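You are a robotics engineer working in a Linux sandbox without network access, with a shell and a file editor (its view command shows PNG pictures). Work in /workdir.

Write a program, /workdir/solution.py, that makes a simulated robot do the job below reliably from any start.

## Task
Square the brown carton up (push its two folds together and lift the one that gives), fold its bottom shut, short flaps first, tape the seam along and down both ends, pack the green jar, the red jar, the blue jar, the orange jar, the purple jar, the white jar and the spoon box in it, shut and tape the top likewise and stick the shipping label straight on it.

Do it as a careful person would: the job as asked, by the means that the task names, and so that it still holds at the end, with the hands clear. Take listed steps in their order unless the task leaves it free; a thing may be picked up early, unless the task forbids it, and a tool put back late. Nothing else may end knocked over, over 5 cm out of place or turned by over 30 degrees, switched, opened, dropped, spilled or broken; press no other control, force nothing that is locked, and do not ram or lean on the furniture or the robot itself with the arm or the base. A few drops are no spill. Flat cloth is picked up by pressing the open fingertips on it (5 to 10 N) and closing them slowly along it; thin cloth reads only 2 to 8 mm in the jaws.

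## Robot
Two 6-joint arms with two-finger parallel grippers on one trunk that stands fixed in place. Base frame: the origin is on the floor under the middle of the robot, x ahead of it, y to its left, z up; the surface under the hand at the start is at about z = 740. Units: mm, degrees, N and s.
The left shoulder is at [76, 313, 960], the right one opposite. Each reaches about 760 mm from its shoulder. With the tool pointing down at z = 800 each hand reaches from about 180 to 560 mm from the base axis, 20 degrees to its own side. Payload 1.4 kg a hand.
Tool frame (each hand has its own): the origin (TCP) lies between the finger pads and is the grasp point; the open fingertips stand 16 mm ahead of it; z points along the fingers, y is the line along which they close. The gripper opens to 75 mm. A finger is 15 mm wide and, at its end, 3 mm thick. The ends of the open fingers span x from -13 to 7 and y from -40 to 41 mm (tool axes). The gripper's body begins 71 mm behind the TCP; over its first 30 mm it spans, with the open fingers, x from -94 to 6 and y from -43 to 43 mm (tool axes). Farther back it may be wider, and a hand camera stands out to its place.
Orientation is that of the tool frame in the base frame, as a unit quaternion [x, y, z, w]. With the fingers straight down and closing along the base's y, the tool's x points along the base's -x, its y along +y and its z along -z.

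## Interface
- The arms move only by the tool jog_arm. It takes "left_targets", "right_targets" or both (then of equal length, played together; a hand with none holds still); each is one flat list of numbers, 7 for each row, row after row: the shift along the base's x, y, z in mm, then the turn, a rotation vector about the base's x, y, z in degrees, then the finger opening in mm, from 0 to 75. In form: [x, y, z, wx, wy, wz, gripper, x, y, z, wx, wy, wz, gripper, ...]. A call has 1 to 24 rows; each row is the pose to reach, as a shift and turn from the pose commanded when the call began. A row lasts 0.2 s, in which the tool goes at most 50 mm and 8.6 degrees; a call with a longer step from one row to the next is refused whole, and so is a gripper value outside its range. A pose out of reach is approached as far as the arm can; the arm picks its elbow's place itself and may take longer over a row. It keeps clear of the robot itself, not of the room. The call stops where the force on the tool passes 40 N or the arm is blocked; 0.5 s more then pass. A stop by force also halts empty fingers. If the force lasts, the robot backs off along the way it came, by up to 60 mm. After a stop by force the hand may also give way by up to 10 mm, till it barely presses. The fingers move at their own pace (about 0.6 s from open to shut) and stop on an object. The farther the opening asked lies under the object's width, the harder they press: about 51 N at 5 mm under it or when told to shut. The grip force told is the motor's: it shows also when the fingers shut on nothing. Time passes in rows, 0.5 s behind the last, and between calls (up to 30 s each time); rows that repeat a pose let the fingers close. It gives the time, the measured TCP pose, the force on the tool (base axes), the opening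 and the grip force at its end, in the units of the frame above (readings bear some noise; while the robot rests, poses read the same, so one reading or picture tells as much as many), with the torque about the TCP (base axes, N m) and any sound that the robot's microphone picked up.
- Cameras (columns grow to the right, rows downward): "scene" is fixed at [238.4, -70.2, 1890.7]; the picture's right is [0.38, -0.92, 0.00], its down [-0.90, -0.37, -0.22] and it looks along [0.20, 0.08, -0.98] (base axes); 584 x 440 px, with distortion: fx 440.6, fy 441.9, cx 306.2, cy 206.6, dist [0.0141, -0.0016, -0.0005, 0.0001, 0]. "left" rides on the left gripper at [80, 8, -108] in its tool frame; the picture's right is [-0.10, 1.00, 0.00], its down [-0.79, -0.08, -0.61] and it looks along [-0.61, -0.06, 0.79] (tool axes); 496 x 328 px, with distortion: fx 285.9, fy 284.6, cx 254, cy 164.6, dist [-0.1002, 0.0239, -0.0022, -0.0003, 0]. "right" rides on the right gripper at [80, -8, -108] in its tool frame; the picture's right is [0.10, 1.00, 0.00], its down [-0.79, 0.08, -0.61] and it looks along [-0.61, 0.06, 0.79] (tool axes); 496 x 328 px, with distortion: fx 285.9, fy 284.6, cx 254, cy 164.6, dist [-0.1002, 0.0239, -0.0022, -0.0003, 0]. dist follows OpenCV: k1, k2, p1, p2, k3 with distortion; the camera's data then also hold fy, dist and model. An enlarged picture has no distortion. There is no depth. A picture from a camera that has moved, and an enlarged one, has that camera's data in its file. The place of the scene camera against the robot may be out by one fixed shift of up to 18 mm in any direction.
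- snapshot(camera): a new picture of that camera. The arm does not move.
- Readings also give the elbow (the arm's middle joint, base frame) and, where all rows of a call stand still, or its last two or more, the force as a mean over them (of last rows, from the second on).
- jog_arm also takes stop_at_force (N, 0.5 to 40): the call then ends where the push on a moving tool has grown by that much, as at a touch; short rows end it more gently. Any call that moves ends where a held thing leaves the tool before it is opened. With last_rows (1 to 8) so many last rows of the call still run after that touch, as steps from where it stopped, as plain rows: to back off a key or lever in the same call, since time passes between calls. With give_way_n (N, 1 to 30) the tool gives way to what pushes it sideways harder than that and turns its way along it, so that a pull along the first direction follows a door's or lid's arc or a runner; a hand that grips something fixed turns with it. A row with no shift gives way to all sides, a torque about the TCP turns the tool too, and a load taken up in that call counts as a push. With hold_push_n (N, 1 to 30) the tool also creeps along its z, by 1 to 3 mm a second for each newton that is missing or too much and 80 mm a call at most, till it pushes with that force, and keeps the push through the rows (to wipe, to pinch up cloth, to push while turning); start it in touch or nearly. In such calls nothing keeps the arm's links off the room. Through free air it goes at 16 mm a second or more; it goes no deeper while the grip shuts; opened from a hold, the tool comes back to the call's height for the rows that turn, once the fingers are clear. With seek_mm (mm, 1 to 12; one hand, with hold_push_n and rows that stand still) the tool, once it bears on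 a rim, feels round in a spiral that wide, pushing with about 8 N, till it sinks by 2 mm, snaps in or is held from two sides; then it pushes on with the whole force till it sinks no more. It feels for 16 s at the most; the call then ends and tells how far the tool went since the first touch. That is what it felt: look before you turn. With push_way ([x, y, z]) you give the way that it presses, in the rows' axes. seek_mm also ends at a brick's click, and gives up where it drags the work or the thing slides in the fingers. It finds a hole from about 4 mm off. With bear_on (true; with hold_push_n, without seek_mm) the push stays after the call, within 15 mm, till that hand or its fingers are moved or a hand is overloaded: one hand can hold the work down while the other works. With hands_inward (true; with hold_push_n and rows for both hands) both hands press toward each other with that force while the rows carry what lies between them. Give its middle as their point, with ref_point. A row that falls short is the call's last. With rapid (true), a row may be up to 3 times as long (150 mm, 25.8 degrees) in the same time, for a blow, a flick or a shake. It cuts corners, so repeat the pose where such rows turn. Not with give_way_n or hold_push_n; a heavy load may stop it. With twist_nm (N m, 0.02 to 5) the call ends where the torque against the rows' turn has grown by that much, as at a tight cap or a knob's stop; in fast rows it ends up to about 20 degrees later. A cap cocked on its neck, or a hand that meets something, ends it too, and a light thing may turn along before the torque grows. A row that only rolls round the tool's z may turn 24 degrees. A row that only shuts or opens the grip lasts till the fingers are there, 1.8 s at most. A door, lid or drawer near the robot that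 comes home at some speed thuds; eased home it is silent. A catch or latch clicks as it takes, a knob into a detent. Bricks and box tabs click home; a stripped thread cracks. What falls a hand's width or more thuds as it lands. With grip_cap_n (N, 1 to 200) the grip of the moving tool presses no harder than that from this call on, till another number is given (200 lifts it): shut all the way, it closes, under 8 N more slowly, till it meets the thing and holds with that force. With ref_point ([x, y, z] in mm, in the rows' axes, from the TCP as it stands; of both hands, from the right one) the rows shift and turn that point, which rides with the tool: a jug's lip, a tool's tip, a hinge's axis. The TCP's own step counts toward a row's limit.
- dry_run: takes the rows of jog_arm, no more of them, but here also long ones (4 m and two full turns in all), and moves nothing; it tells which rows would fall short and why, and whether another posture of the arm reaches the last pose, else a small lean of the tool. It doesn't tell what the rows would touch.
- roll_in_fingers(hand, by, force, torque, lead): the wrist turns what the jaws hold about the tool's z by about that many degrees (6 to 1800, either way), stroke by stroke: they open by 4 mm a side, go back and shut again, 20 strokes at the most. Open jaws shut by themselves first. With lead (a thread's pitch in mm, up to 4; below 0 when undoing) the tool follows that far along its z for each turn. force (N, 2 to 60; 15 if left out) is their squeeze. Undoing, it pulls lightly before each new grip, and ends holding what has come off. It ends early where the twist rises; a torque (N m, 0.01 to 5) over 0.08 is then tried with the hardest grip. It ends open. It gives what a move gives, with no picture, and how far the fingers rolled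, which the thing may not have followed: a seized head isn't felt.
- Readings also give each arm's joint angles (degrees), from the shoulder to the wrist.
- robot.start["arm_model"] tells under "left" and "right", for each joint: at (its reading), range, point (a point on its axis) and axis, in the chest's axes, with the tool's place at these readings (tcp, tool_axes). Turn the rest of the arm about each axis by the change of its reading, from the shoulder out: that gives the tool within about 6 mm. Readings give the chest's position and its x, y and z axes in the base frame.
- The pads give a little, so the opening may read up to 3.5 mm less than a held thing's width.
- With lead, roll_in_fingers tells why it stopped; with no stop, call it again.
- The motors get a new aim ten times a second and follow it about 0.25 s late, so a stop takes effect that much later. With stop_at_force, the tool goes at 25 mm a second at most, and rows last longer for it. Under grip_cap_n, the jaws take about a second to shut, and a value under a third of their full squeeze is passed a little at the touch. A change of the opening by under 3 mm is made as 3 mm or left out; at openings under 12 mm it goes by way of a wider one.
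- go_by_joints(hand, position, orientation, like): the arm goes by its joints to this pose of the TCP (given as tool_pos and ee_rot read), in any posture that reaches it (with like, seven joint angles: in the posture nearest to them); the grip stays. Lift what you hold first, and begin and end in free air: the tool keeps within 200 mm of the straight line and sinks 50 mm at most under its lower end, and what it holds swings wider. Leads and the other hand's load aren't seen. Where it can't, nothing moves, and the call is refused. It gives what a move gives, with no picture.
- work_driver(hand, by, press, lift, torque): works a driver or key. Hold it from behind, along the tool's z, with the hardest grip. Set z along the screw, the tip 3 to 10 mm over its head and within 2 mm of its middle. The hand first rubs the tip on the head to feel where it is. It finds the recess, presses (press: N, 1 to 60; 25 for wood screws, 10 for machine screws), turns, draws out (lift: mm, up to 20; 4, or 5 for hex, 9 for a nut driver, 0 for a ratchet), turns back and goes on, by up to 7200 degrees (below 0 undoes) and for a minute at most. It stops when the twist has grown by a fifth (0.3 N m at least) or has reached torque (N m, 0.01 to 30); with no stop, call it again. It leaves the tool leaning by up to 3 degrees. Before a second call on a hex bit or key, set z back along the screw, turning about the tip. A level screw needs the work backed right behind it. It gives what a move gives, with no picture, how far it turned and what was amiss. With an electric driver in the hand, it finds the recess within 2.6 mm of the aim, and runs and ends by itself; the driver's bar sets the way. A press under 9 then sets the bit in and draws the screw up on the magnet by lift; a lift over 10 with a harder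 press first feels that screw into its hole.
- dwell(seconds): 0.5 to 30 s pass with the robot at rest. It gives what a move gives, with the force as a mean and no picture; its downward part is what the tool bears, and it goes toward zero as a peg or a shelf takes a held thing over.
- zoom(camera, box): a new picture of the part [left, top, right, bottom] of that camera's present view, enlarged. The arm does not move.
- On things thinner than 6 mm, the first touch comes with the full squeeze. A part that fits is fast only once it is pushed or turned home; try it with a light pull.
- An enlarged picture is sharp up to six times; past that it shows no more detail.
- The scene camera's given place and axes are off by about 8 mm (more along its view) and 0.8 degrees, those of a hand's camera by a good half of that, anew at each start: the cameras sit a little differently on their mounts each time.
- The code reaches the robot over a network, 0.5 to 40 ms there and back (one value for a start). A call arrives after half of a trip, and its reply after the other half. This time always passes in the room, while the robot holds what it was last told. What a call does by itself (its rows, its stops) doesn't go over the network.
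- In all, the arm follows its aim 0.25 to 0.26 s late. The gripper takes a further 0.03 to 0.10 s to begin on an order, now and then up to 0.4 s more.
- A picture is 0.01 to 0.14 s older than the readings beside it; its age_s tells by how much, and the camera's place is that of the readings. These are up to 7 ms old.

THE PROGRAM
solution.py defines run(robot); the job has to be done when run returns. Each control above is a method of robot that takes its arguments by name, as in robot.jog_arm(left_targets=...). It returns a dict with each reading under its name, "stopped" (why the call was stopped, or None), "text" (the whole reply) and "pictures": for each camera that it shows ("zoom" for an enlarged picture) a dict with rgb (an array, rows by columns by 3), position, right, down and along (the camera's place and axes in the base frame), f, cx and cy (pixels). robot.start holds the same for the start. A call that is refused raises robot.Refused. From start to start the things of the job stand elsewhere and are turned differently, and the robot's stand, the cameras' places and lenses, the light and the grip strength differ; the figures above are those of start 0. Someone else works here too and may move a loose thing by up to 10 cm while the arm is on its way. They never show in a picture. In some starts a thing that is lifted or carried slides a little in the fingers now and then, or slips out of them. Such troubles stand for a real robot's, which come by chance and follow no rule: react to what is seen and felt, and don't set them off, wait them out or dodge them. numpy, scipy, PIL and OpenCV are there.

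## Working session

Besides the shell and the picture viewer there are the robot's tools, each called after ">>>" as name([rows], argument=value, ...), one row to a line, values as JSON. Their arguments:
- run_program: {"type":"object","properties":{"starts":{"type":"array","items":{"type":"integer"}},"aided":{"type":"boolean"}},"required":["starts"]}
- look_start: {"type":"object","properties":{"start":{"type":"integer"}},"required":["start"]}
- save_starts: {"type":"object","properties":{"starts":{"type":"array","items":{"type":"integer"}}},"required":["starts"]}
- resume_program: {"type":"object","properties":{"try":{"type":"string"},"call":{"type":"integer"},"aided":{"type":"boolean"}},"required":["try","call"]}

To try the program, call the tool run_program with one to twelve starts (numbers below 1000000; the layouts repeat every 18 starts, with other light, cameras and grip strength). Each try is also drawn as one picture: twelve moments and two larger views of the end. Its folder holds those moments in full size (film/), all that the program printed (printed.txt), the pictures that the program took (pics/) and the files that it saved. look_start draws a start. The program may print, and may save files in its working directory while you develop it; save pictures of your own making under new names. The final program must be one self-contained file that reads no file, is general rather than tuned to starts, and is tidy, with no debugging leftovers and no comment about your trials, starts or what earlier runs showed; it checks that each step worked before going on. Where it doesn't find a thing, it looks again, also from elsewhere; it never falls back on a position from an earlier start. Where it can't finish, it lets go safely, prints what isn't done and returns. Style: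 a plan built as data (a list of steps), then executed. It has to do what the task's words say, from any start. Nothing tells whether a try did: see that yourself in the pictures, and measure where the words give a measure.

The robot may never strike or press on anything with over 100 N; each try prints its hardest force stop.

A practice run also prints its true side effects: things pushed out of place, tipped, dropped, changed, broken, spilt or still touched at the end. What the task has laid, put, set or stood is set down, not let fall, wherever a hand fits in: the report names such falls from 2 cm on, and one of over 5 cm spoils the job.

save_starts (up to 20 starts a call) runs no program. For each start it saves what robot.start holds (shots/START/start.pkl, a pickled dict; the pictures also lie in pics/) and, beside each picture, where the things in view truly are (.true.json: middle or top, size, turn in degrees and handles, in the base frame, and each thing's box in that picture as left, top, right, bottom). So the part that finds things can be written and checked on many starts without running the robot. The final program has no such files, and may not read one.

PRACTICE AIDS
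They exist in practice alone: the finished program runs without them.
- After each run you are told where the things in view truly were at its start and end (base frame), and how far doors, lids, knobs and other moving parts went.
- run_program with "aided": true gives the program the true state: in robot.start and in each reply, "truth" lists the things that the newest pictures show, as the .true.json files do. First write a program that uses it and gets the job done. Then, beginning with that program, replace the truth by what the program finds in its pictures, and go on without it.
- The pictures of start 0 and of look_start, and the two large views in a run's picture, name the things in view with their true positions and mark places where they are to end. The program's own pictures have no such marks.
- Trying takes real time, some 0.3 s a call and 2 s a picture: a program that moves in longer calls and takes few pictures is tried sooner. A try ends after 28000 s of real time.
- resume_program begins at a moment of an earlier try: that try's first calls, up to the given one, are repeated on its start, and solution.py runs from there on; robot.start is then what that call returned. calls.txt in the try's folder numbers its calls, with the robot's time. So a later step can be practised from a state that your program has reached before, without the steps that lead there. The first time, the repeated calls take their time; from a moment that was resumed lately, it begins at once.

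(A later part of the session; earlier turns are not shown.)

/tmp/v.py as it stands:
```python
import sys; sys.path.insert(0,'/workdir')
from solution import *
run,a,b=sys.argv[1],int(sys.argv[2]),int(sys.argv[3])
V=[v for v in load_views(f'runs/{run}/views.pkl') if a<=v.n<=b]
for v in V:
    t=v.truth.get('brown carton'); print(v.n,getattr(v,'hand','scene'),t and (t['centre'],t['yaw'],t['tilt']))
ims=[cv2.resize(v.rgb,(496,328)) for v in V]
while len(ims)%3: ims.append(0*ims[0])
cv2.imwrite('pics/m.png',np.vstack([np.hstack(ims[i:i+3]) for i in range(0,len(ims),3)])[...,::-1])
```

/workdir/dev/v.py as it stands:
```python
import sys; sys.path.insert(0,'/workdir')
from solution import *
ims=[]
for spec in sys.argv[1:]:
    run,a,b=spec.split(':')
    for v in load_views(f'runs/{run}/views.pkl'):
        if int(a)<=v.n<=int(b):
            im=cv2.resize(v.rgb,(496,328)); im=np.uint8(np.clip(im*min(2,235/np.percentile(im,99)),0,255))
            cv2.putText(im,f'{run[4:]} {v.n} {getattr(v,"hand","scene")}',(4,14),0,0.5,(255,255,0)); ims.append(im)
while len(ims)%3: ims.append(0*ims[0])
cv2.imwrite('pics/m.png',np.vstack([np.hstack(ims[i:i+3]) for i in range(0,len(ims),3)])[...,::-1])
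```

```bash
cd /workdir; cat src/q_steps.py src/r_plan.py
```

```text
# ---------------------------------------------------------------------------------------------
# Making room. What a step needs is told by a function that gives its merit in a supposed cell.
# ---------------------------------------------------------------------------------------------

Stand = namedtuple('Stand', 'x y yaw suits enough', defaults=(GOOD - 0.2,))


def make_room(cell, suits):
    """Sets those goods aside that stand in the way of a step."""
    here = suits(cell)
    if here >= FAIR:
        return
    away = movable(cell)
    wanted = min(FAIR, suits(cell.supposed(away)) - 0.3)
    expect(np.isfinite(wanted), 'there is no room for the hands', NoRoom)
    if here >= wanted:
        return
    for name in away[::-1]:
        if suits(cell.supposed(set(away) - {name})) >= wanted:
            away.remove(name)

    def harmless(pose):
        then, before = cell.supposed(away), cell.supposed(['carton'])
        after = before.supposed()
        for supposed in (then, after):
            supposed.set_thing(name, pose)
        return (all(reach_merit(after, other) >= min(1.5, reach_merit(before, other)) for other in loose(cell))
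                and suits(then) >= wanted)

    while away:
        name = away.pop()
        find_item(cell, name)
        move_item(cell, name, harmless)


def box_spots(cell, stand, tipping):
    """Free poses for the box, tipped by this angle, and their costs, which grow away from the wished stand."""
    attitude = rot(X, tipping) @ rot(Z, -heading(cell.box)) @ shift(-place(cell.box)) @ cell.box
    outline = carried(attitude, box_outline(extent(cell.upper), extent(cell.lower)))
    c = choices(x=range(300, 541, 20), y=range(-160, 161, 20), yaw=stand.yaw + np.arange(-24, 25, 8))
    spots = on_table(c.x, c.y, c.yaw)[:, 0] @ shift(0, 0, -outline[:, 2].min())
    balls = carried(spots, outline[::2])
    room = gap(balls, cell.solids('table', 'carton'))
    walls = carried(spots @ attitude, box_outline(LONG_WALL / 2, LONG_WALL / 2))
    overhang = np.maximum(0, 8 - cell.inside_table(walls).min(-1))
    costs = (norm(vec(c.x - stand.x, c.y - stand.y, 4 * (c.yaw - stand.yaw)))[:, 0] / 400
             + np.maximum(0, 0.6 - room / 80) + overhang / 40)
    usable = (room > 12) & (overhang < 40)
    return spots[usable] @ attitude, costs[usable]


def move_merit(cell, stand, spot):
    score = stand.suits(cell.supposed(box=spot))
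    return weakest(score, plan_carry(cell, spot)[0]) if np.isfinite(score) else score


def best_spot(cell, stand, tipping, suits):
    """The best pose found for the box; the longer the search, the less it asks for."""
    plans = []
    for spot, cost in itertools.islice(varied(*box_spots(cell, stand, tipping)), 36):
        plans.append((suits(spot) - cost / 2, spot))
        if top(plans)[0] > GOOD - len(plans) / 20:
            break
    return top(plans)


def plan_stand(cell, stand, tipping=0):
    return best_spot(cell, stand, tipping, partial(move_merit, cell, stand))


def by_way_of(cell, stand):
    """A stand half way to a good one, for a box that cannot be carried there in one go."""
    goal = best(best_spot(cell, stand, 0, lambda spot: stand.suits(cell.supposed(box=spot))))
    middle = blend(cell.box, goal, 0.5)
    return Stand(*place(middle)[:2], heading(middle), lambda then: plan_carry(then, goal)[0])


def move_box(cell, stand, to_beat, tipping=0, clearing=True):
    """Carries the box to a stand, unless no move has more merit than `to_beat`; `clearing` lets it move goods aside."""
    score, spot = top([(to_beat, None), plan_stand(cell, stand, tipping)])
    if score < FAIR and clearing and loose(cell):
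        better, spot = top([(score + 0.4, spot), plan_stand(cell.supposed(movable(cell)), stand, tipping)])
        if better > score + 0.4:
            make_room(cell, lambda then: move_merit(then, stand, spot))
    print('stand', round(to_beat, 2), round(score, 2))  #dbg
    if spot is None:
        return False
    carry(cell, spot)
    meant = cell.box
    find_box(cell)
    expect(cell.box[2, :3] @ meant[2, :3] > 0.5, 'the carton did not tip over as it should')
    return True


def stand_box(cell, stand):
    """Has the box stand where a step can be done."""
    for enough in (stand.enough, stand.enough, 0.3, 0.3, 0):
        here = stand.suits(cell)
        if here > min(enough, stand.enough):
            return
        if not move_box(cell, stand, weakest(here, 2.2) + 0.1):
            if np.isfinite(here):
                return
            half_way = by_way_of(cell.supposed(movable(cell)), stand)
            expect(move_box(cell, half_way, -np.inf), 'there is no room for the carton', NoRoom)


def tipping_merit(cell):
    """The merit of tipping the box over where it stands."""
    spots, costs = box_spots(cell, Stand(*place(cell.box)[:2], 90, None), 90)
    return plan_carry(cell, spots[costs.argmin()])[0] if len(spots) else -np.inf


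def bottom_merit(cell):
    then = cell.supposed(upper=folded(cell, OVERFOLD_SHORT))
    return weakest(plan_flaps(cell, OVERFOLD_SHORT)[0], plan_flaps(then, SHUT_LONG)[0])


def item_merit(cell, name):
    return top((put.merit, None) for _, put in packing_ways(cell, name))[0]


def packing_merit(cell):
    """The merit of packing where the box stands; for the spoon box it can still be slid elsewhere."""
    spread = cell.supposed(upper=folded(cell, SPREAD_SHORT))
    score = weakest(*(item_merit(spread, name) for name in ITEMS[1::2]), max(0.7, item_merit(spread, SPOON_BOX)))
    if np.isfinite(score):
        score += min([0] + [max(-1.2, reach_merit(spread, name) - 2) for name in loose(cell)])
        score = weakest(score, plan_flaps(cell, SPREAD_SHORT)[0], plan_flaps(spread, RAISE_SHORT)[0])
    return score


ANYWHERE = Stand(400, 0, 90, lambda cell: 2)
FOR_TIPPING = Stand(400, 0, 90, tipping_merit)
FOR_FOLDING = Stand(400, -10, 98, bottom_merit, 0.8)
FOR_SHUTTING = Stand(410, -30, 110, lambda cell: plan_flaps(cell, SHUT_LONG)[0], 0.6)
FOR_TAPING = Stand(430, -70, 146, lambda cell: plan_tape(cell)[0])
FOR_PACKING = Stand(400, 0, 98, packing_merit, 0.7)
FOR_SPREADING = Stand(400, 0, 98, lambda cell: plan_flaps(cell, SPREAD_SHORT)[0], 0.3)
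FOR_RAISING = Stand(400, 0, 98, lambda cell: plan_flaps(cell, RAISE_SHORT)[0], 0.3)
FOR_TUCKING = Stand(410, -30, 110, lambda cell: plan_tuck(cell)[0])
FOR_LABELLING = Stand(420, -20, 110, lambda cell: plan_label(cell)[0])


# ---------------------------------------------------------------------------------------------
# The steps. Each ends with a look that shows whether it worked, and can be taken up again.
# ---------------------------------------------------------------------------------------------

def squaring_merit(cell, gun=None):
    """The merit of squaring the carton; with the gun lying at this pose and the goods left out, if one is given."""
    if gun is not None:
        cell = cell.supposed(loose(cell))
        cell.set_thing(GUN, gun)
    return plan_square(cell)[0]


def square(cell):
    find_sleeve(cell)
    if cell.opened < 80:
        if squaring_merit(cell, cell.poses[GUN]) < min(FAIR, squaring_merit(cell.supposed([GUN, *ITEMS])) - 0.3):
            find_gun(cell)
            park_gun(cell, partial(squaring_merit, cell))
        make_room(cell, squaring_merit)
        square_up(cell)
        find_sleeve(cell)
    expect(cell.opened > 80, 'the carton is not square')
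    cell.set_box(cell.sleeve @ LYING)


def turn_up(cell, bottom, stand):
    """Tips the box over, away from the robot, until its bottom or its top is up."""
    while cell.box[2, 2] < 0.5 or cell.bottom_up != bottom:
        goal = stand if cell.box[2, 2] < 0.5 else FOR_TIPPING
        if not move_box(cell, goal, FAIR, 90, clearing=False):
            stand_box(cell, FOR_TIPPING)
            expect(move_box(cell, goal, FAIR, 90, clearing=False) or move_box(cell, ANYWHERE, -np.inf, 90),
                   'there is no room to tip the carton')


def lag(cell, fold):
    """By how many degrees the flaps stand short of where a fold should leave them."""
    return max(fold.face * (fold.rest - cell.upper[side]) for side in fold.pair)


def fold_flaps(cell, fold, stand, slack=15):
    if lag(cell, fold) > slack:
        stand_box(cell, stand)
        push_flaps(cell, fold)
        find_box(cell)
    expect(lag(cell, fold) <= slack, 'the flaps did not go as far as they should')


def long_flaps_open(cell):
    return max(cell.upper[side] for side in LONG_FLAPS) < 28


def fold_bottom(cell):
    if long_flaps_open(cell):
        fold_flaps(cell, OVERFOLD_SHORT, FOR_FOLDING, 7)
    fold_flaps(cell, SHUT_LONG, FOR_SHUTTING)


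def tape_seam(cell):
    if cell.bottom_up not in cell.taped:
        stand_box(cell, FOR_TAPING)
        find_gun(cell)
        if gun_access(cell, cell.poses[GUN], TAPE_GRASP) < 0.3:
            park_gun(cell)
        take_gun(cell, TAPE_GRASP)
        tape(cell)
        lay_gun(cell, cell.poses[GUN])
        cell.go_home('right')
        find_box(cell)
    if not tape_shows(cell):
        cell.taped.remove(cell.bottom_up)
        cell.or_else = [cell.supposed(upper=folded(cell, SHUT_LONG))]
        raise Trouble('the tape does not lie on the seam')


def shade_merit(cell):
    """The merit of the room between the goods and what the spread flaps will cover."""
    shade = block(cell.box, (-LONG / 2 - 62, -SHORT / 2, -100), (LONG / 2 + 62, SHORT / 2, 100))
    return min([2] + [0.8 + gap(carried(cell.poses[name], item_balls(name)), [shade]) / 25 for name in loose(cell)])


def spread_top(cell):
    if lag(cell, SPREAD_SHORT) > 15:
        stand_box(cell, FOR_PACKING)
        with suppress(NoRoom):
            make_room(cell, shade_merit)
    fold_flaps(cell, SPREAD_SHORT, FOR_SPREADING)


def pack(cell, name):
    """Packs one item. If the box stands badly and its spread flaps leave no hold, they are raised to move it."""
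    make_room(cell, lambda then: reach_merit(then.supposed(['carton']), name))
    try:
        stand_box(cell, FOR_PACKING._replace(suits=lambda then: min(item_merit(then, name), reach_merit(then, name))))
    except NoRoom:
        fold_flaps(cell, RAISE_SHORT, FOR_RAISING)
        spread_top(cell)
    find_item(cell, name)
    if norm(place(cell.poses[name] - packed_pose(cell, name))) > 30:
        pack_item(cell, name)
        find_box(cell)
        expect(shows_packed(cell, name), f'the {name} does not show in the carton')
    cell.packed[name] = planned_seat(name)
    del cell.things[name]
    follow_packed(cell)
    pack_rep(cell)  #dbg


def fold_top(cell):
    if long_flaps_open(cell):
        stand_box(cell, FOR_TUCKING)
        tuck_flaps(cell)
        find_box(cell)
    expect(lag(cell, TUCK_SHORT) < 30 and not long_flaps_open(cell), 'the short flaps are not under a long one')
    fold_flaps(cell, SHUT_LONG, FOR_SHUTTING)


def label_box(cell):
    if cell.arms['right'].load.name != LABEL and not label_shows(cell, *label_goals(cell.box)):
        stand_box(cell, FOR_LABELLING)
        find_label(cell)
        expect(label_shows(cell, cell.poses[FEEDER]), 'there is no label on the feeder')
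        take_label(cell)
    if cell.arms['right'].load.name == LABEL:
        stick_label(cell)
        find_box(cell)
    expect(label_shows(cell, *label_goals(cell.box)), 'the label does not show on the lid')


def return_gun(cell):
    stand_box(cell, ANYWHERE._replace(suits=lambda then: 1 + gun_access(then, cell.gun_home, TURN_GRASP)))
    find_gun(cell)
    take_gun(cell, TURN_GRASP)
    lay_gun(cell, cell.gun_home)
    find_gun(cell)
    expect(norm(place(cell.poses[GUN] - cell.gun_home)) < 20, 'the tape gun is not back in its place')


# ---------------------------------------------------------------------------------------------
# The plan, and carrying it out
# ---------------------------------------------------------------------------------------------

Step = namedtuple('Step', 'name action arguments', defaults=((),))
PLAN = [
    Step('measure the arms against the carton and the board', calibrate),
    Step('find the things on the table', survey),
    Step('feel the height of the table', feel_table),
    Step('square the carton up', square),
    Step('stand it bottom up', turn_up, (True, FOR_FOLDING)),
    Step('fold the bottom shut', fold_bottom),
    Step('tape the bottom', tape_seam),
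    Step('turn it right side up', turn_up, (False, FOR_PACKING)),
    Step('spread the short top flaps', spread_top),
    *(Step(f'pack the {name}', pack, (name,)) for name in ITEMS),
    Step('raise the short top flaps', fold_flaps, (RAISE_SHORT, FOR_RAISING)),
    Step('fold the top shut', fold_top),
    Step('tape the top', tape_seam),
    Step('stick the label on', label_box),
    Step('put the tape gun back', return_gun),
]
TRIES = 6


def let_go(cell, keep=None):
    """After trouble: sets down what the hands hold, except the thing `keep`, and takes them out of the way."""
    for arm in cell.arms.values():
        arm.aim, arm.force, arm.contact = arm.pose, np.zeros(3), TIP * Z
    for hand, arm in cell.arms.items():
        opening = arm.opening if arm.load.name else max(arm.opening, 8)
        with suppress(Trouble):
            cell.move(speed=12, **{hand: [Aim(None, opening), Aim(shift(0, 0, 30) @ arm.aim @ shift(0, 0, -15))]})
    for hand in sorted(HANDS, key=lambda hand: bool(cell.arms[hand].load.name)):
        if cell.arms[hand].load.name not in (None, keep):
            put_back(cell, hand)
        cell.go_home(hand)


def start_over(cell):
    """After trouble: frees the hands, and looks again at the box and at the goods that were near them."""
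    spots = np.array([place(arm.pose) for arm in cell.arms.values()])
    let_go(cell, keep=LABEL)
    if cell.box is not None:
        find_box(cell)
    for name in loose(cell):
        if norm(place(cell.poses[name]) - spots).min() < 150 and 'unknown' not in cell.things:
            with suppress(Trouble):
                find_item(cell, name)


def attempt(cell, step):
    """Tries a step several times, and tells whether it worked."""
    for number in range(TRIES):
        try:
            if number:
                start_over(cell)
            step.action(cell, *step.arguments)
            return True
        except Exception as trouble:
            print(f'{step.name}: {trouble}')
            cell.troubled()  #dbg
    return False


def run(robot):
    cell = Cell(robot)
    for number, step in enumerate(PLAN):
        if not attempt(cell, step):
            attempt(cell, Step('let go', let_go))
            print('Not done:', '; '.join(step.name for step in PLAN[number:]))
            return
    print('The carton is packed, taped and labelled.')
```

```bash
cd /workdir; cat src/g_find.py
```

```text
# ---------------------------------------------------------------------------------------------
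# Finding things: their outlines are laid over the patches of their colour
# ---------------------------------------------------------------------------------------------

TINTS = {'card': (0.18, 0.25), 'card in glare': (0.18, 0.25), 'slate': (-0.08, -0.11, -0.23), 'sauce': (0.15, 0.38),
         'yellow': (0.14, 0.86, -0.08), 'green': (-0.55, 0.53, -0.18), 'red': (1.0, 0.05, -0.2),
         'blue': (-0.47, -0.48, -0.165), 'orange': (0.57, 0.7, -0.135), 'purple': (0.36, -0.63, -0.15)}


def likeness(tints, colour):
    """From 1 where a tint is of this colour, or of one of these, to -1 where it is of another."""
    if isinstance(colour, tuple):
        return np.max([likeness(tints, one) for one in colour], 0)
    if colour == 'white':
        return np.clip(np.minimum(2 - norm(tints[..., :2]) / 0.07, 2 + tints[..., 2] / 0.04), -1, 1)
    wanted, least = np.float32(TINTS[colour]), 0.68 if colour == 'card' else 0.5
    tints = tints[..., :len(wanted)]
    strength = tints @ wanted / (wanted @ wanted)
    aside = norm(tints - strength[..., None] * wanted) / norm(wanted)
    return np.clip(4 * np.min([strength - least, 2.3 - strength, 0.5 * strength + 0.1 - aside], 0), -1, 1)


class Outline:
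    """Lays the outline of a thing over views.

    Its shape maps numbers to solids, and to others that hide them; `firmness` holds each number toward 0.
    """

    def __init__(self, views, colour, shape, masks, firmness=0):
        self.views, self.shape, self.firmness = views, shape, firmness
        self.likeness = [likeness(view.tints(), colour) * view.clear * (1 - grown(view.covered(map(corners, masks)), 3))
                         for view in views]

    def sums(self, numbers):
        """For each row of numbers, the sum of the likeness within the outline."""
        solids, hiding = self.shape(*np.transpose(numbers))
        hulls = [np.broadcast_to(points, (len(numbers), *points.shape[-2:])) for points in map(corners, solids + hiding)]
        totals = np.zeros(len(numbers))
        for view, image in zip(self.views, self.likeness):
            canvas = np.zeros(image.shape, 'uint8')
            for row, parts in enumerate(zip(*map(view.project, hulls))):
                for number, pixels in enumerate(parts):
                    paint(canvas, pixels, int(number < len(solids)))
                left, top, width, height = cv2.boundingRect(canvas)
                window = np.s_[top:top + height, left:left + width]
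                totals[row] += np.einsum('ij,ij', image[window], canvas[window])
                canvas[window] = 0
        return totals

    def worth(self, numbers):
        return self.sums(numbers) - np.minimum(self.firmness * numbers ** 2, 150).sum(-1)

    def fit(self, starts, steps, halvings=7):
        """The numbers of the most worth, searched from the best of the `starts` in ever finer steps."""
        numbers, steps = starts[self.worth(starts).argmax()], np.diag(steps)[np.flatnonzero(steps)]
        for scale in 0.5 ** np.arange(halvings):
            for _ in range(10):
                here, *around = self.worth(numbers + scale * np.vstack([0 * numbers, steps, -steps]))
                more, less = np.split(np.array(around), 2)
                if max(around) <= here:
                    break
                moves = np.where(more > less, 1, -1) * (np.maximum(more, less) > here)
                moves = np.array([moves, moves * (np.maximum(more, less) == max(around))])
                tries = numbers + scale * moves @ steps
                numbers = tries[self.worth(tries).argmax()]
        return numbers

    def agreement(self, numbers):
        """The share of the outline along which the colour does end."""
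        steps = []
        for view, likeness in zip(self.views, self.likeness):
            shown, hiding = (view.covered(map(corners, solids)) for solids in self.shape(*numbers))
            inside, seen = shown & ~hiding, np.float32(likeness != 0)
            (near, near_weight), (far, far_weight) = (
                [cv2.blur(image * side, (11, 11))[grown(inside, 1) > inside] for image in (likeness, seen)]
                for side in (inside, 1 - inside))
            both = np.minimum(near_weight, far_weight) > 0.3
            steps += list(near[both] / near_weight[both] - far[both] / far_weight[both])
        return (np.array(steps) > 0.45).sum() / (len(steps) + 10)


class Wireframe(Outline):
    """Also lays the rims of a thing's thin panels over the edges in the views."""

    SPAN = np.linspace(-0.88, 0.88, 8)
    RIMS = np.array([vec(SPAN, 0, 1), vec(1, 0, SPAN), vec(-1, 0, SPAN), vec(SPAN, 0, -1)])

    def __init__(self, plainness, views, *more):
        super().__init__(views, *more)
        self.plainness, self.edges = np.array(plainness)[..., None], [view.edges() for view in views]

    def rims(self, numbers):
        """For each row of numbers and each panel: the length of its rims that is borne out, and that is in sight."""
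        panels, _ = self.shape(*np.transpose(numbers))
        poses = np.stack(np.broadcast_arrays(*(panel.pose for panel in panels)), 1)
        halves, back = np.array([panel.half for panel in panels])[:, None], np.linalg.inv(poses)
        lines = at(poses[:, :, None, None], self.RIMS * halves[:, None])
        local = np.float32(lines.reshape(len(poses), 1, -1, 3) @ np.swapaxes(back[..., :3, :3], -1, -2)
                           + place(back)[:, :, None])
        borne = in_sight = 0
        for view, edges in zip(self.views, self.edges):
            eye = np.float32(at(back, place(view.pose)))[:, :, None]
            behind = -local[..., 1] * np.sign(eye[..., 1])
            crossing = local + (eye - local) * (behind / (np.abs(behind) + np.abs(eye[..., 1])))[..., None]
            hidden = ((behind > 2.5) & (np.abs(crossing) < halves)[..., ::2].all(-1)).any(1)
            support, lengths = view.trace(edges, lines)
            lengths = lengths * self.plainness * ~hidden.reshape(lengths.shape)
            borne, in_sight = borne + (support * lengths).sum((-1, -2)), in_sight + lengths.sum((-1, -2))
        return borne, in_sight

    def sums(self, numbers):
        borne, in_sight = self.rims(numbers)
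        return (borne - in_sight / 4).sum(-1) + super().sums(numbers) / 12


class Marked(Outline):
    """Also lays the outline of a part of the thing over the patches of that part's own colour."""

    def __init__(self, part, *more):
        super().__init__(*more)
        self.part = part

    def sums(self, numbers):
        return super().sums(numbers) + 2 * self.part.sums(numbers)


def moved(pose, x, y, yaw):
    """A pose shifted over the table and turned about the upright through its origin."""
    return shift(place(pose) + vec(x, y, 0)) @ rot(Z, yaw) @ shift(-place(pose)) @ pose


def around(reach, step, yaws=(0,), more=0):
    """Starts for a search: shifts up to this far, turns, and `more` numbers that begin at 0."""
    shifts = np.arange(-(reach // step), reach // step + 1) * step
    return np.pad(np.hstack(choices(x=shifts, y=shifts, yaw=yaws)), ((0, 0), (0, more)))


LID_RADIUS, LID_HEIGHT = 22, 12


def lid_maps(views, grid, step):
    """For a level grid: how round an edge runs about each point at a lid's radius, and the tint within."""
    span = np.arange(-(26 // step), 26 // step + 1) * step
    offsets = span + 1j * span[:, None]
    ring = np.exp(-((np.abs(offsets) - LID_RADIUS) / max(1, step)) ** 2 + 2j * np.angle(offsets))
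    ring, disc = ring / np.abs(ring).sum(), np.float32(np.abs(offsets) < 15)
    rounds, tints, weights = 0, 0, 1e-6
    for view in views:
        image, seen = view.sample(view.tints() * np.float32([1, 1, 4]), grid), view.sample(view.clear, grid) > 0.99
        down, right = np.gradient(image, step, axis=(0, 1))
        edges = ((right + 1j * down) ** 2).sum(-1)
        edges = seen * edges / (np.abs(edges) + 0.02 ** 2)
        weight = cv2.filter2D(np.float32(seen), -1, np.abs(ring)) ** 4 * unit(place(view.pose) - grid)[..., 2] ** 4
        rounds = rounds + weight * (cv2.filter2D(edges.real, -1, ring.real) + cv2.filter2D(edges.imag, -1, ring.imag))
        tints = tints + weight[..., None] * cv2.filter2D(image, -1, disc / disc.sum()) * vec(1, 1, 0.25)
        weights = weights + weight
    return rounds / np.maximum(weights, 0.2), tints / weights[..., None]


Found = namedtuple('Found', 'pose sure more agreement', defaults=((), 0))


def in_front(cell, name):
    """The solids that may hide a part of this thing."""
    return cell.solids('table', 'board', 'clutter', 'unknown', name)


def outline_search(cell, name, colour, shape, yaws, angles=()):
    """A search for a thing near a pose. Its shape may take angles too, which are near the given ones."""
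    def search(views, near, reach=110):
        outline = Outline(views, colour,
                          lambda x, y, yaw, *more: shape(moved(near, x, y, yaw), *map(np.add, more, angles)),
                          in_front(cell, name), np.array([0, 0, 0] + [0.15] * len(angles)))
        numbers = outline.fit(around(reach, 22, yaws, len(angles)), [12, 12, 6] + [8] * len(angles))
        agreement = outline.agreement(numbers)
        print(f'<{name} {agreement:.2f}>', end='')  #dbg
        return Found(moved(near, *numbers[:3]), agreement > 0.66, numbers[3:] + angles, agreement)
    return search


def lid_scores(cell, name, rounds, tints, grid):
    """How much each point of the grid looks like the middle of this jar's lid."""
    return np.minimum(rounds, rounds * likeness(tints, name.split()[0])) * (cell.inside_table(grid) > -30)


def lies(pose):
    return pose[2, 2] < 0.5


def may_lie(cell, name):
    return name in cell.lost or name in cell.poses and lies(cell.poses[name])


def lid_search(cell, name, views, near, reach=125):
    """A search for a standing jar."""
    grid = plane_grid(shift(place(near) + (JAR_HEIGHT - JAR_RADIUS * (1 - near[2, 2])) * Z), reach + 30, reach + 30, 1)
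    scores = lid_scores(cell, name, *lid_maps(views, grid, 1), grid) * (norm(grid - grid.mean((0, 1))) < reach + 4)
    pose = shift(grid.reshape(-1, 3)[scores.argmax()] - JAR_HEIGHT * Z)
    return Found(pose, scores.max() > 0.62, agreement=scores.max())


def fallen_search(cell, name, views, near, reach=125):
    """A search for a jar that has slipped out of a hand, and may lie on its side."""
    def jar(x, y, yaw, tilt):
        middle = vec(x, y, JAR_HEIGHT / 2 + (JAR_RADIUS - JAR_HEIGHT / 2) * sin(tilt))
        return on_table(*place(near)[:2]) @ shift(middle) @ rot(Z, yaw) @ rot(Y, tilt) @ shift(0, 0, -JAR_HEIGHT / 2)

    def above(low, *numbers):
        return [drum(jar(*numbers) @ shift(0, 0, low), JAR_RADIUS - 1, JAR_HEIGHT - low)], []

    standing, colour, masks = lid_search(cell, name, views, near, reach), name.split()[0], in_front(cell, name)
    if standing.sure:
        return standing
    whole = Outline(views, ('sauce', colour), partial(above, 0), masks)
    marked = Marked(Outline(views, colour, partial(above, JAR_HEIGHT - LID_HEIGHT), masks),
                    views, ('sauce', colour), partial(above, 0), masks)
    middle = whole.fit(around(reach, 22, more=1), [12, 12, 0, 0], 2)
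    upright, lying = (marked.fit(middle + around(8, 8, yaws, 1) + (0, 0, 0, tilt), [6, 6, tilt / 9, 0], 4)
                      for tilt, yaws in ((0, [0]), (90, range(0, 360, 30))))
    area = 1 + sum(view.covered(map(corners, above(0, *lying)[0])).sum() for view in views)
    if_upright, if_lying = marked.sums(np.array([upright, lying])) / area
    print(f'<fallen {if_upright:.2f} {if_lying:.2f}>', end='')  #dbg
    if if_lying > 1.1 * if_upright and if_lying > standing.agreement:
        return Found(jar(*lying), if_lying > 0.52, agreement=if_lying)
    return standing if standing.agreement > if_upright else Found(jar(*upright), False, agreement=if_upright)


def item_search(cell, name):
    if name == SPOON_BOX:
        return outline_search(cell, name, 'yellow', lambda pose: (item_solids(name, pose), []), range(-90, 90, 30))
    return partial(fallen_search if may_lie(cell, name) else lid_search, cell, name)


def locate(cell, name, search, guess, hands, distance):
    """Looks for a thing where it should be, again from other sides, where something like it shows, and round about."""
    guesses = [moved(guess, x, y, 0) for x, y in ((0, 0), (0, 0), (130, 0), (0, -130), (-130, 0), (0, 130))]
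    earlier, hints = [], []
    for _ in range(10):
        near, views = guesses.pop(0), []
        for hand in hands:
            views.append(look(cell, hand, at(near @ inv(guess), cell.points(name)), distance, name, unlike=views + earlier))
            if hands.count(hand) == 1 or len(views) == len(hands):
                cell.go_home(hand)
        found, earlier, cell.views = search(views, near), views, views
        if found.sure and norm(place(found.pose - near)) < distance / 5:
            return found
        if found.sure or found.agreement > 0.25 and sum(norm(place(found.pose - hint)) < 20 for hint in hints) < 2:
            hints.append(found.pose)
            guesses.insert(0, found.pose)
        guesses = guesses or [guess]
    raise Trouble(f'the {name} is not to be seen')


def sleeve_search(cell, angle):
    return outline_search(cell, 'carton', 'card', lambda base, opened: (sleeve_solids(base, opened if angle > 10 else angle), []),
                          (-24, -12, 0, 12, 24), [angle])


def find_sleeve(cell):
    """Finds the lying sleeve, and how far it stands open."""
    def search(views, near):
        if cell.opened > FLAT_ANGLE:
            found = box_search(cell.supposed(box=near @ LYING))(views, near @ LYING)
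            if found.sure and abs(found.more[0]) < 9:
                return Found(found.pose @ inv(LYING), True, [90])
        return max((sleeve_search(cell, angle)(views, near) for angle in angles), key=lambda found: found.agreement)

    angles = (FLAT_ANGLE, 35, 60, 90) if cell.opened > FLAT_ANGLE else (FLAT_ANGLE,)
    cell.scene = overview(cell)
    found = locate(cell, 'carton', search, cell.sleeve, HANDS, 400)
    cell.set_sleeve(found.pose, found.more[0])
    follow_goods(cell)


def box_search(cell):
    """A search for the box near a pose, by its colour and its edges. It may be a little out of square."""
    def shape(near, x, y, yaw, skew, *bends):
        box = moved(near, x, y, yaw) @ (np.eye(4) + sin(skew)[..., None, None] * np.outer((1, 0, 0, 0), (0, 1, 0, 0)))
        inside = Solid(box @ rot(X, 90), vec(LONG, SHORT_WALL, SHORT) / 2)
        return [*box_solids(box, [*map(np.add, bends, cell.upper)], cell.lower), inside], []

    def search(views, near, reach=110):
        parts = partial(shape, near), in_front(cell, 'carton')
        patch = Outline(views, 'card', *parts)
        frame = Wireframe(plainness, views, 'card in glare', *parts, vec(0, 0, 0, 1, *[0.04] * 4))
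        numbers = patch.fit(around(reach, 22, (-24, -12, 0, 12, 24), 5), [12, 12, 6, 0, 0, 0, 0, 0], 2)
        numbers = frame.fit(numbers + around(8, 4, (-2, 0, 2), 5), [3, 3, 2, 2, 0, 0, 0, 0], 2)
        for _ in range(2):
            for side in range(4 * free):
                tries = np.tile(numbers, (38, 1))
                tries[1:, 4 + side] = np.arange(-80, 101, 5) - cell.upper[side]
                numbers = frame.fit(tries, [0], 0)
            numbers = frame.fit(numbers[None], [4, 4, 2, 2] + [4 * free] * 4, 4)
        borne, in_sight = frame.rims(numbers[None])
        support = borne.sum() / (in_sight.sum() + 200)
        print(f'<box {support:.2f} skew {numbers[3]:.0f}>', end='')  #dbg
        return Found(moved(near, *numbers[:3]), support > 0.38, numbers[3:] + (0, *cell.upper), frame.worth(numbers[None])[0])

    free, loose_flap, shut_flap = cell.upper != SHUT, (1, 1, 1, 0.5), (0, 0.5, 0.5, 0.5)
    plainness = ([loose_flap if free else shut_flap] * 4 + [(0, 0.5, 0.5, 0)] * 4
                 + [loose_flap if cell.lower != SHUT else shut_flap] * 4 + [(0, 0, 0, 0)])
    return search


def find_box(cell):
    """Finds the box and the angles of its upper flaps.

    It is also looked for in the states `or_else`, in case it did not follow the hands.
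    """
    def search(views, near):
        finds = [(box_search(state)(views, shift(place(near - state.box) * (X + Y)) @ state.box), state)
                 for state in states]
        found, state = max(finds, key=lambda find: find[0].agreement * (1.11 if find[1] is cell else 1))
        return found._replace(more=(found.more[1:], state))

    states = [cell, *(state for state in cell.or_else if state.upper != cell.upper or state.box is not cell.box)]
    cell.scene = overview(cell)
    found = locate(cell, 'carton', search, cell.box, HANDS, 400)
    seen, state = found.more
    print('seen', I(seen), end='')  #dbg
    cell.lower, cell.bottom_up, cell.or_else = state.lower, state.bottom_up, []
    cell.set_box(found.pose, np.where(np.abs(seen - state.upper) > 7, seen, state.upper))
    follow_goods(cell)


def gun_search(cell):
    def red_parts(gun):
        return [block(gun, (-58, -9.5, -13), (70, 9.5, 13)), drum(gun @ shift(128.7, 27.5, 24.5), 36, 1)], []
    return outline_search(cell, GUN, 'red', red_parts, range(-30, 31, 15))


def find_gun(cell):
    cell.set_thing(GUN, locate(cell, GUN, gun_search(cell), cell.poses[GUN], ['right'] * 2, 320).pose)
    if GUN not in cell.handled:
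        cell.gun_home = cell.poses[GUN]


def label_search(cell):
    def feeder_round_label(label):
        return [block(label, (-24, -57, -LABEL_LEVEL), (84, 57, -1))], [label_solid(label)]
    return outline_search(cell, FEEDER, 'slate', feeder_round_label, range(-30, 31, 15))


def find_label(cell):
    cell.set_thing(FEEDER, locate(cell, FEEDER, label_search(cell), cell.poses[FEEDER], ['right'] * 2, 250).pose)


def find_item(cell, name):
    hands = ['left'] * (1 + may_lie(cell, name))
    cell.set_thing(name, locate(cell, name, item_search(cell, name), cell.poses[name], hands, 260).pose)


def loose(cell):
    """The goods that stand on the table, the nearest to the work first."""
    return sorted(set(ITEMS) & set(cell.things), key=lambda name: norm(place(cell.poses[name]) - WORK))


def follow_goods(cell):
    """Follows up those goods that the last view from above shows at a new place."""
    for name in loose(cell):
        found = item_search(cell, name)([cell.scene], cell.poses[name])
        if found.sure and norm(place(found.pose - cell.poses[name])) > 18:
            print('watch', name, I(place(found.pose - cell.poses[name])))  #dbg
            cell.set_thing(name, found.pose)
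            find_item(cell, name)


def colour_share(cell, colour, frame, half_x, half_y):
    """The largest share of a level patch that one of the last views shows in this colour."""
    grid = plane_grid(frame, half_x, half_y, 3)
    return max((view.sample(likeness(view.tints(), colour) * view.clear, grid) > 0.3).mean()
               for view in (cell.scene, *cell.views))


def expect_unmoved(cell):
    """The last look before touching the carton: no card may show where there was none before."""
    before, now = cell.scene, overview(cell)
    was_card = ndimage.binary_fill_holes(grown(np.uint8(likeness(before.tints(), 'card') > -0.3), 2))
    now.hide(map(corners, in_front(cell, 'carton')), 4)
    near = grown(now.covered([cell.points('carton')]), 45) * now.clear * before.clear
    strayed = ndimage.binary_opening((likeness(now.tints(), 'card') * near > 0.3) & ~was_card)
    print('strayed', strayed.sum(), end=' ')  #dbg
    expect(strayed.sum() < 60, 'the carton has been moved')
```

```bash
cd /workdir; ls runs/069_start72/pics | sed -n 1,400p | tr '\n' ' ' | cut -c1-1500; python3 dev/v.py 069_start72:243:262
```

```text
000_left.json 000_left.png 000_right.json 000_right.png 000_scene.json 000_scene.png 006_left.json 006_left.png 009_left.json 009_left.png 014_right.json 014_right.png 018_right.json 018_right.png 023_left.json 023_left.png 027_left.json 027_left.png 030_left.json 030_left.png 034_left.json 034_left.png 037_left.json 037_left.png 042_left.json 042_left.png 046_left.json 046_left.png 050_left.json 050_left.png 053_left.json 053_left.png 057_left.json 057_left.png 061_left.json 061_left.png 064_left.json 064_left.png 068_left.json 068_left.png 073_right.json 073_right.png 077_right.json 077_right.png 080_right.json 080_right.png 084_right.json 084_right.png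 087_right.json 087_right.png 091_right.json 091_right.png 095_right.json 095_right.png 098_right.json 098_right.png 102_right.json 102_right.png 105_right.json 105_right.png 110_right.json 110_right.png 113_right.json 113_right.png 117_right.json 117_right.png 119_scene.json 119_scene.png 123_right.json 123_right.png 126_right.json 126_right.png 131_right.json 131_right.png 134_right.json 134_right.png 139_left.json 139_left.png 142_left.json 142_left.png 145_left.json 145_left.png 149_left.json 149_left.png 152_left.json 152_left.png 155_left.json 155_left.png 159_left.json 159_left.png 163_left.json 163_left.png 244_scene.json 244_scene.png 247_left.json 247_left.png 251_right.json 251_right.png 256_scene.json 256_scene.png 281_zoom.json 281_zoom.png 284_scene.json 284_scene.png 285_scene.json 285_scene.png 288_left.json 2
```

```bash
cd /workdir; cat dev/v.py | head -20; python3 dev/v.py 069_start72:256:296; grep -n "" runs/069_start72/calls.txt | sed -n 270,290p | cut -c1-260
```

```text
import sys; sys.path.insert(0,'/workdir')
from solution import *
ims=[]
for spec in sys.argv[1:]:
    run,a,b=spec.split(':')
    for v in load_views(f'runs/{run}/views.pkl'):
        if int(a)<=v.n<=int(b):
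            im=cv2.resize(v.rgb,(496,328)); im=np.uint8(np.clip(im*min(2,235/np.percentile(im,99)),0,255))
            cv2.putText(im,f'{run[4:]} {v.n} {getattr(v,"hand","scene")}',(4,14),0,0.5,(255,255,0)); ims.append(im)
while len(ims)%3: ims.append(0*ims[0])
cv2.imwrite('pics/m.png',np.vstack([np.hstack(ims[i:i+3]) for i in range(0,len(ims),3)])[...,::-1])
270:270 414.7 s jog_arm
271:271 419.6 s jog_arm
272:272 420.6 s dwell
273:273 420.6 s snapshot
274:274 425.5 s jog_arm
275:275 430.8 s jog_arm
276:276 431.8 s dwell
277:277 431.8 s snapshot
278:278 434.8 s jog_arm
279:279 437.1 s jog_arm
280:280 438.1 s dwell
281:281 438.1 s snapshot
282:282 440.3 s jog_arm
283:283 447.0 s jog_arm
284:284 448.1 s dwell
285:285 448.1 s snapshot
286:286 452.5 s jog_arm
287:287 456.8 s jog_arm
288:288 457.9 s dwell
289:289 457.9 s snapshot
290:290 462.1 s jog_arm
```

View /workdir/pics/m.png

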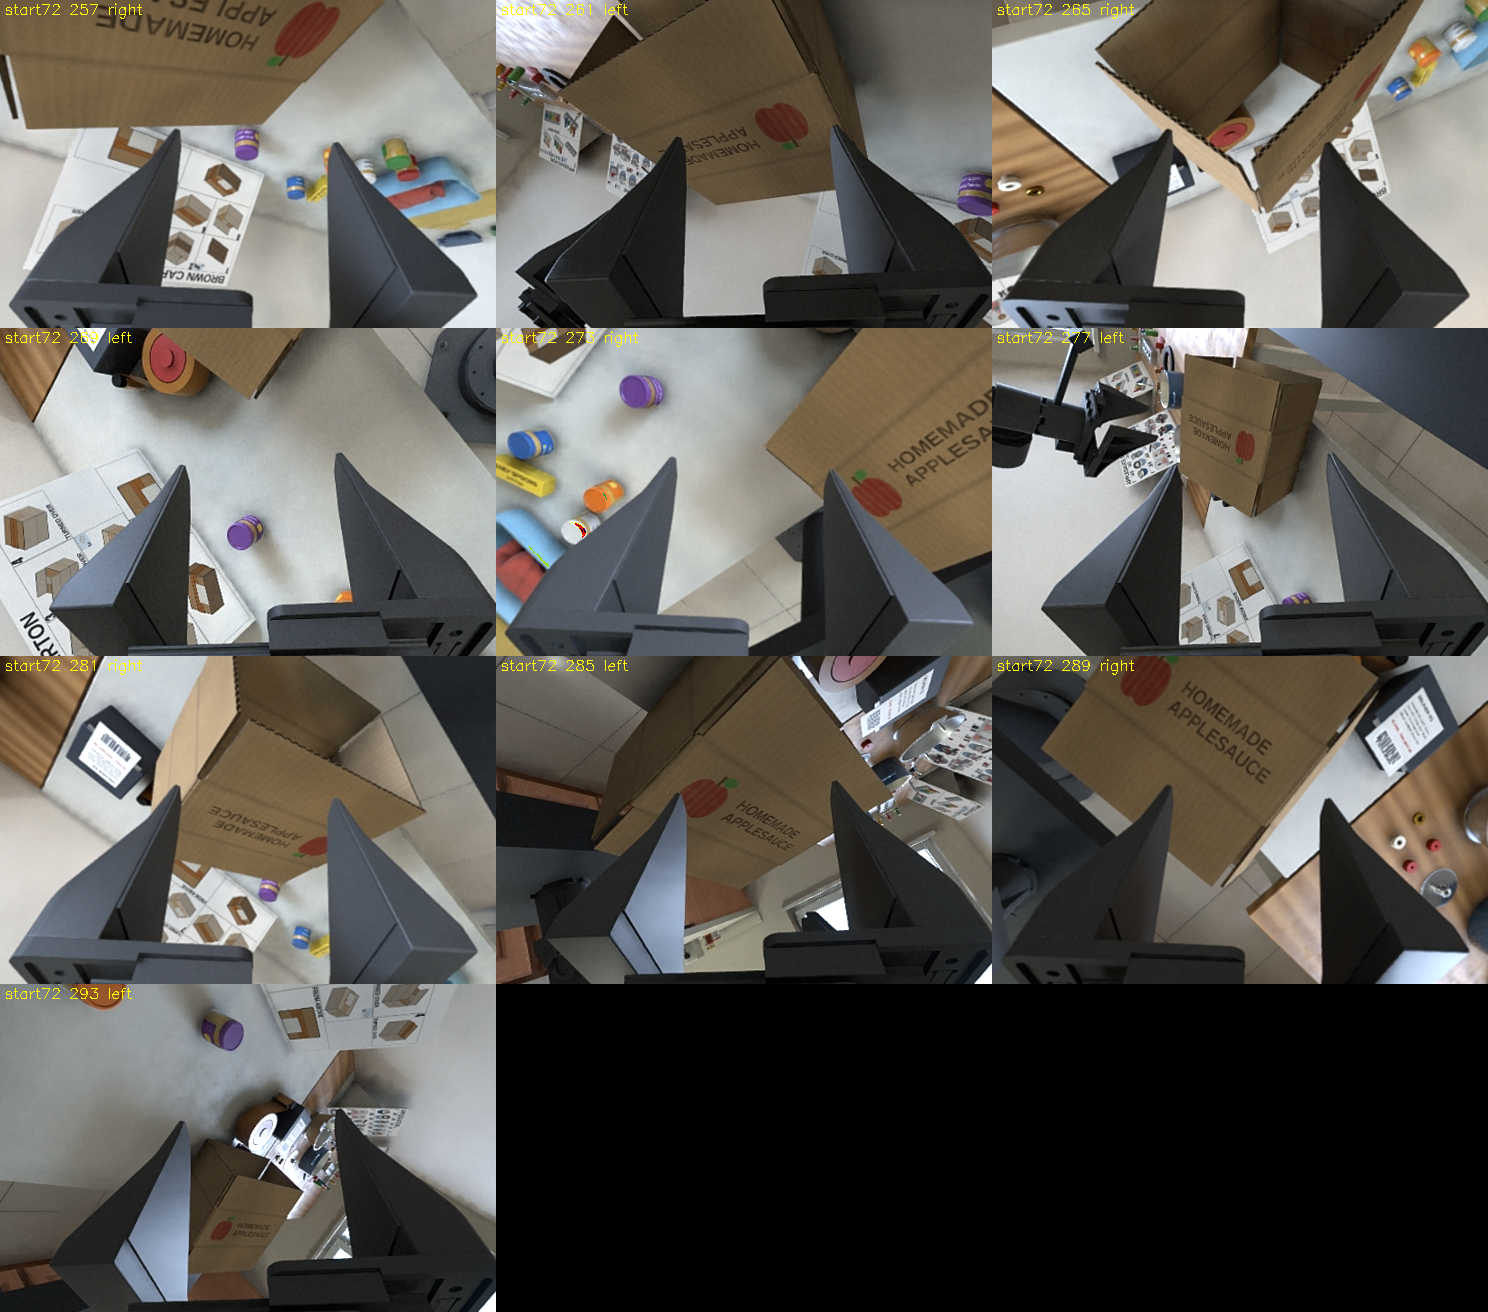

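```bash
cd /workdir; cd runs/069_start72/pics; python3 ../../../dev/mont.py 2 1 281_zoom.png 284_scene.png 285_scene.png 256_scene.png; cp pics/m.png /workdir/pics/m.png 2>/dev/null; ls /workdir/pics/m.png; cat /workdir/dev/mont.py; grep -n "" ../calls.txt | sed -n 240,252p
```

```text
/workdir/pics/m.png
import sys,glob
from PIL import Image, ImageDraw, ImageEnhance
import numpy as np
def mont(files,out,cols=3,scale=1.0,gain=True):
    ims=[Image.open(f).convert('RGB') for f in files]
    w=int(max(i.width for i in ims)*scale);h=int(max(i.height for i in ims)*scale)
    rows=(len(ims)+cols-1)//cols
    W=Image.new('RGB',(w*min(cols,len(ims)),h*rows))
    for k,(f,i) in enumerate(zip(files,ims)):
        if gain:
            a=np.asarray(i).astype(float); g=min(2.0,235/max(60,np.percentile(a,99))); i=Image.fromarray(np.clip(a*max(g,1),0,255).astype('uint8'))
        i=i.resize((int(i.width*scale),int(i.height*scale)),Image.LANCZOS)
        ImageDraw.Draw(i).text((3,3),f.split('/')[-1][:-4],fill=(255,255,0))
        W.paste(i,(w*(k%cols),h*(k//cols)))
    W.save(out)
if __name__=='__main__':
    cols=int(sys.argv[1]);scale=float(sys.argv[2])
    mont(sys.argv[3:],'/workdir/pics/m.png',cols,scale)
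240:240 359.6 s jog_arm
241:241 360.7 s dwell
242:242 361.5 s jog_arm
243:243 362.6 s dwell
244:244 367.1 s dwell
245:245 370.9 s jog_arm
246:246 370.9 s zoom
247:247 373.7 s jog_arm
248:248 375.2 s jog_arm
249:249 375.2 s snapshot
250:250 375.3 s snapshot
251:251 378.6 s jog_arm
252:252 379.6 s dwell
```

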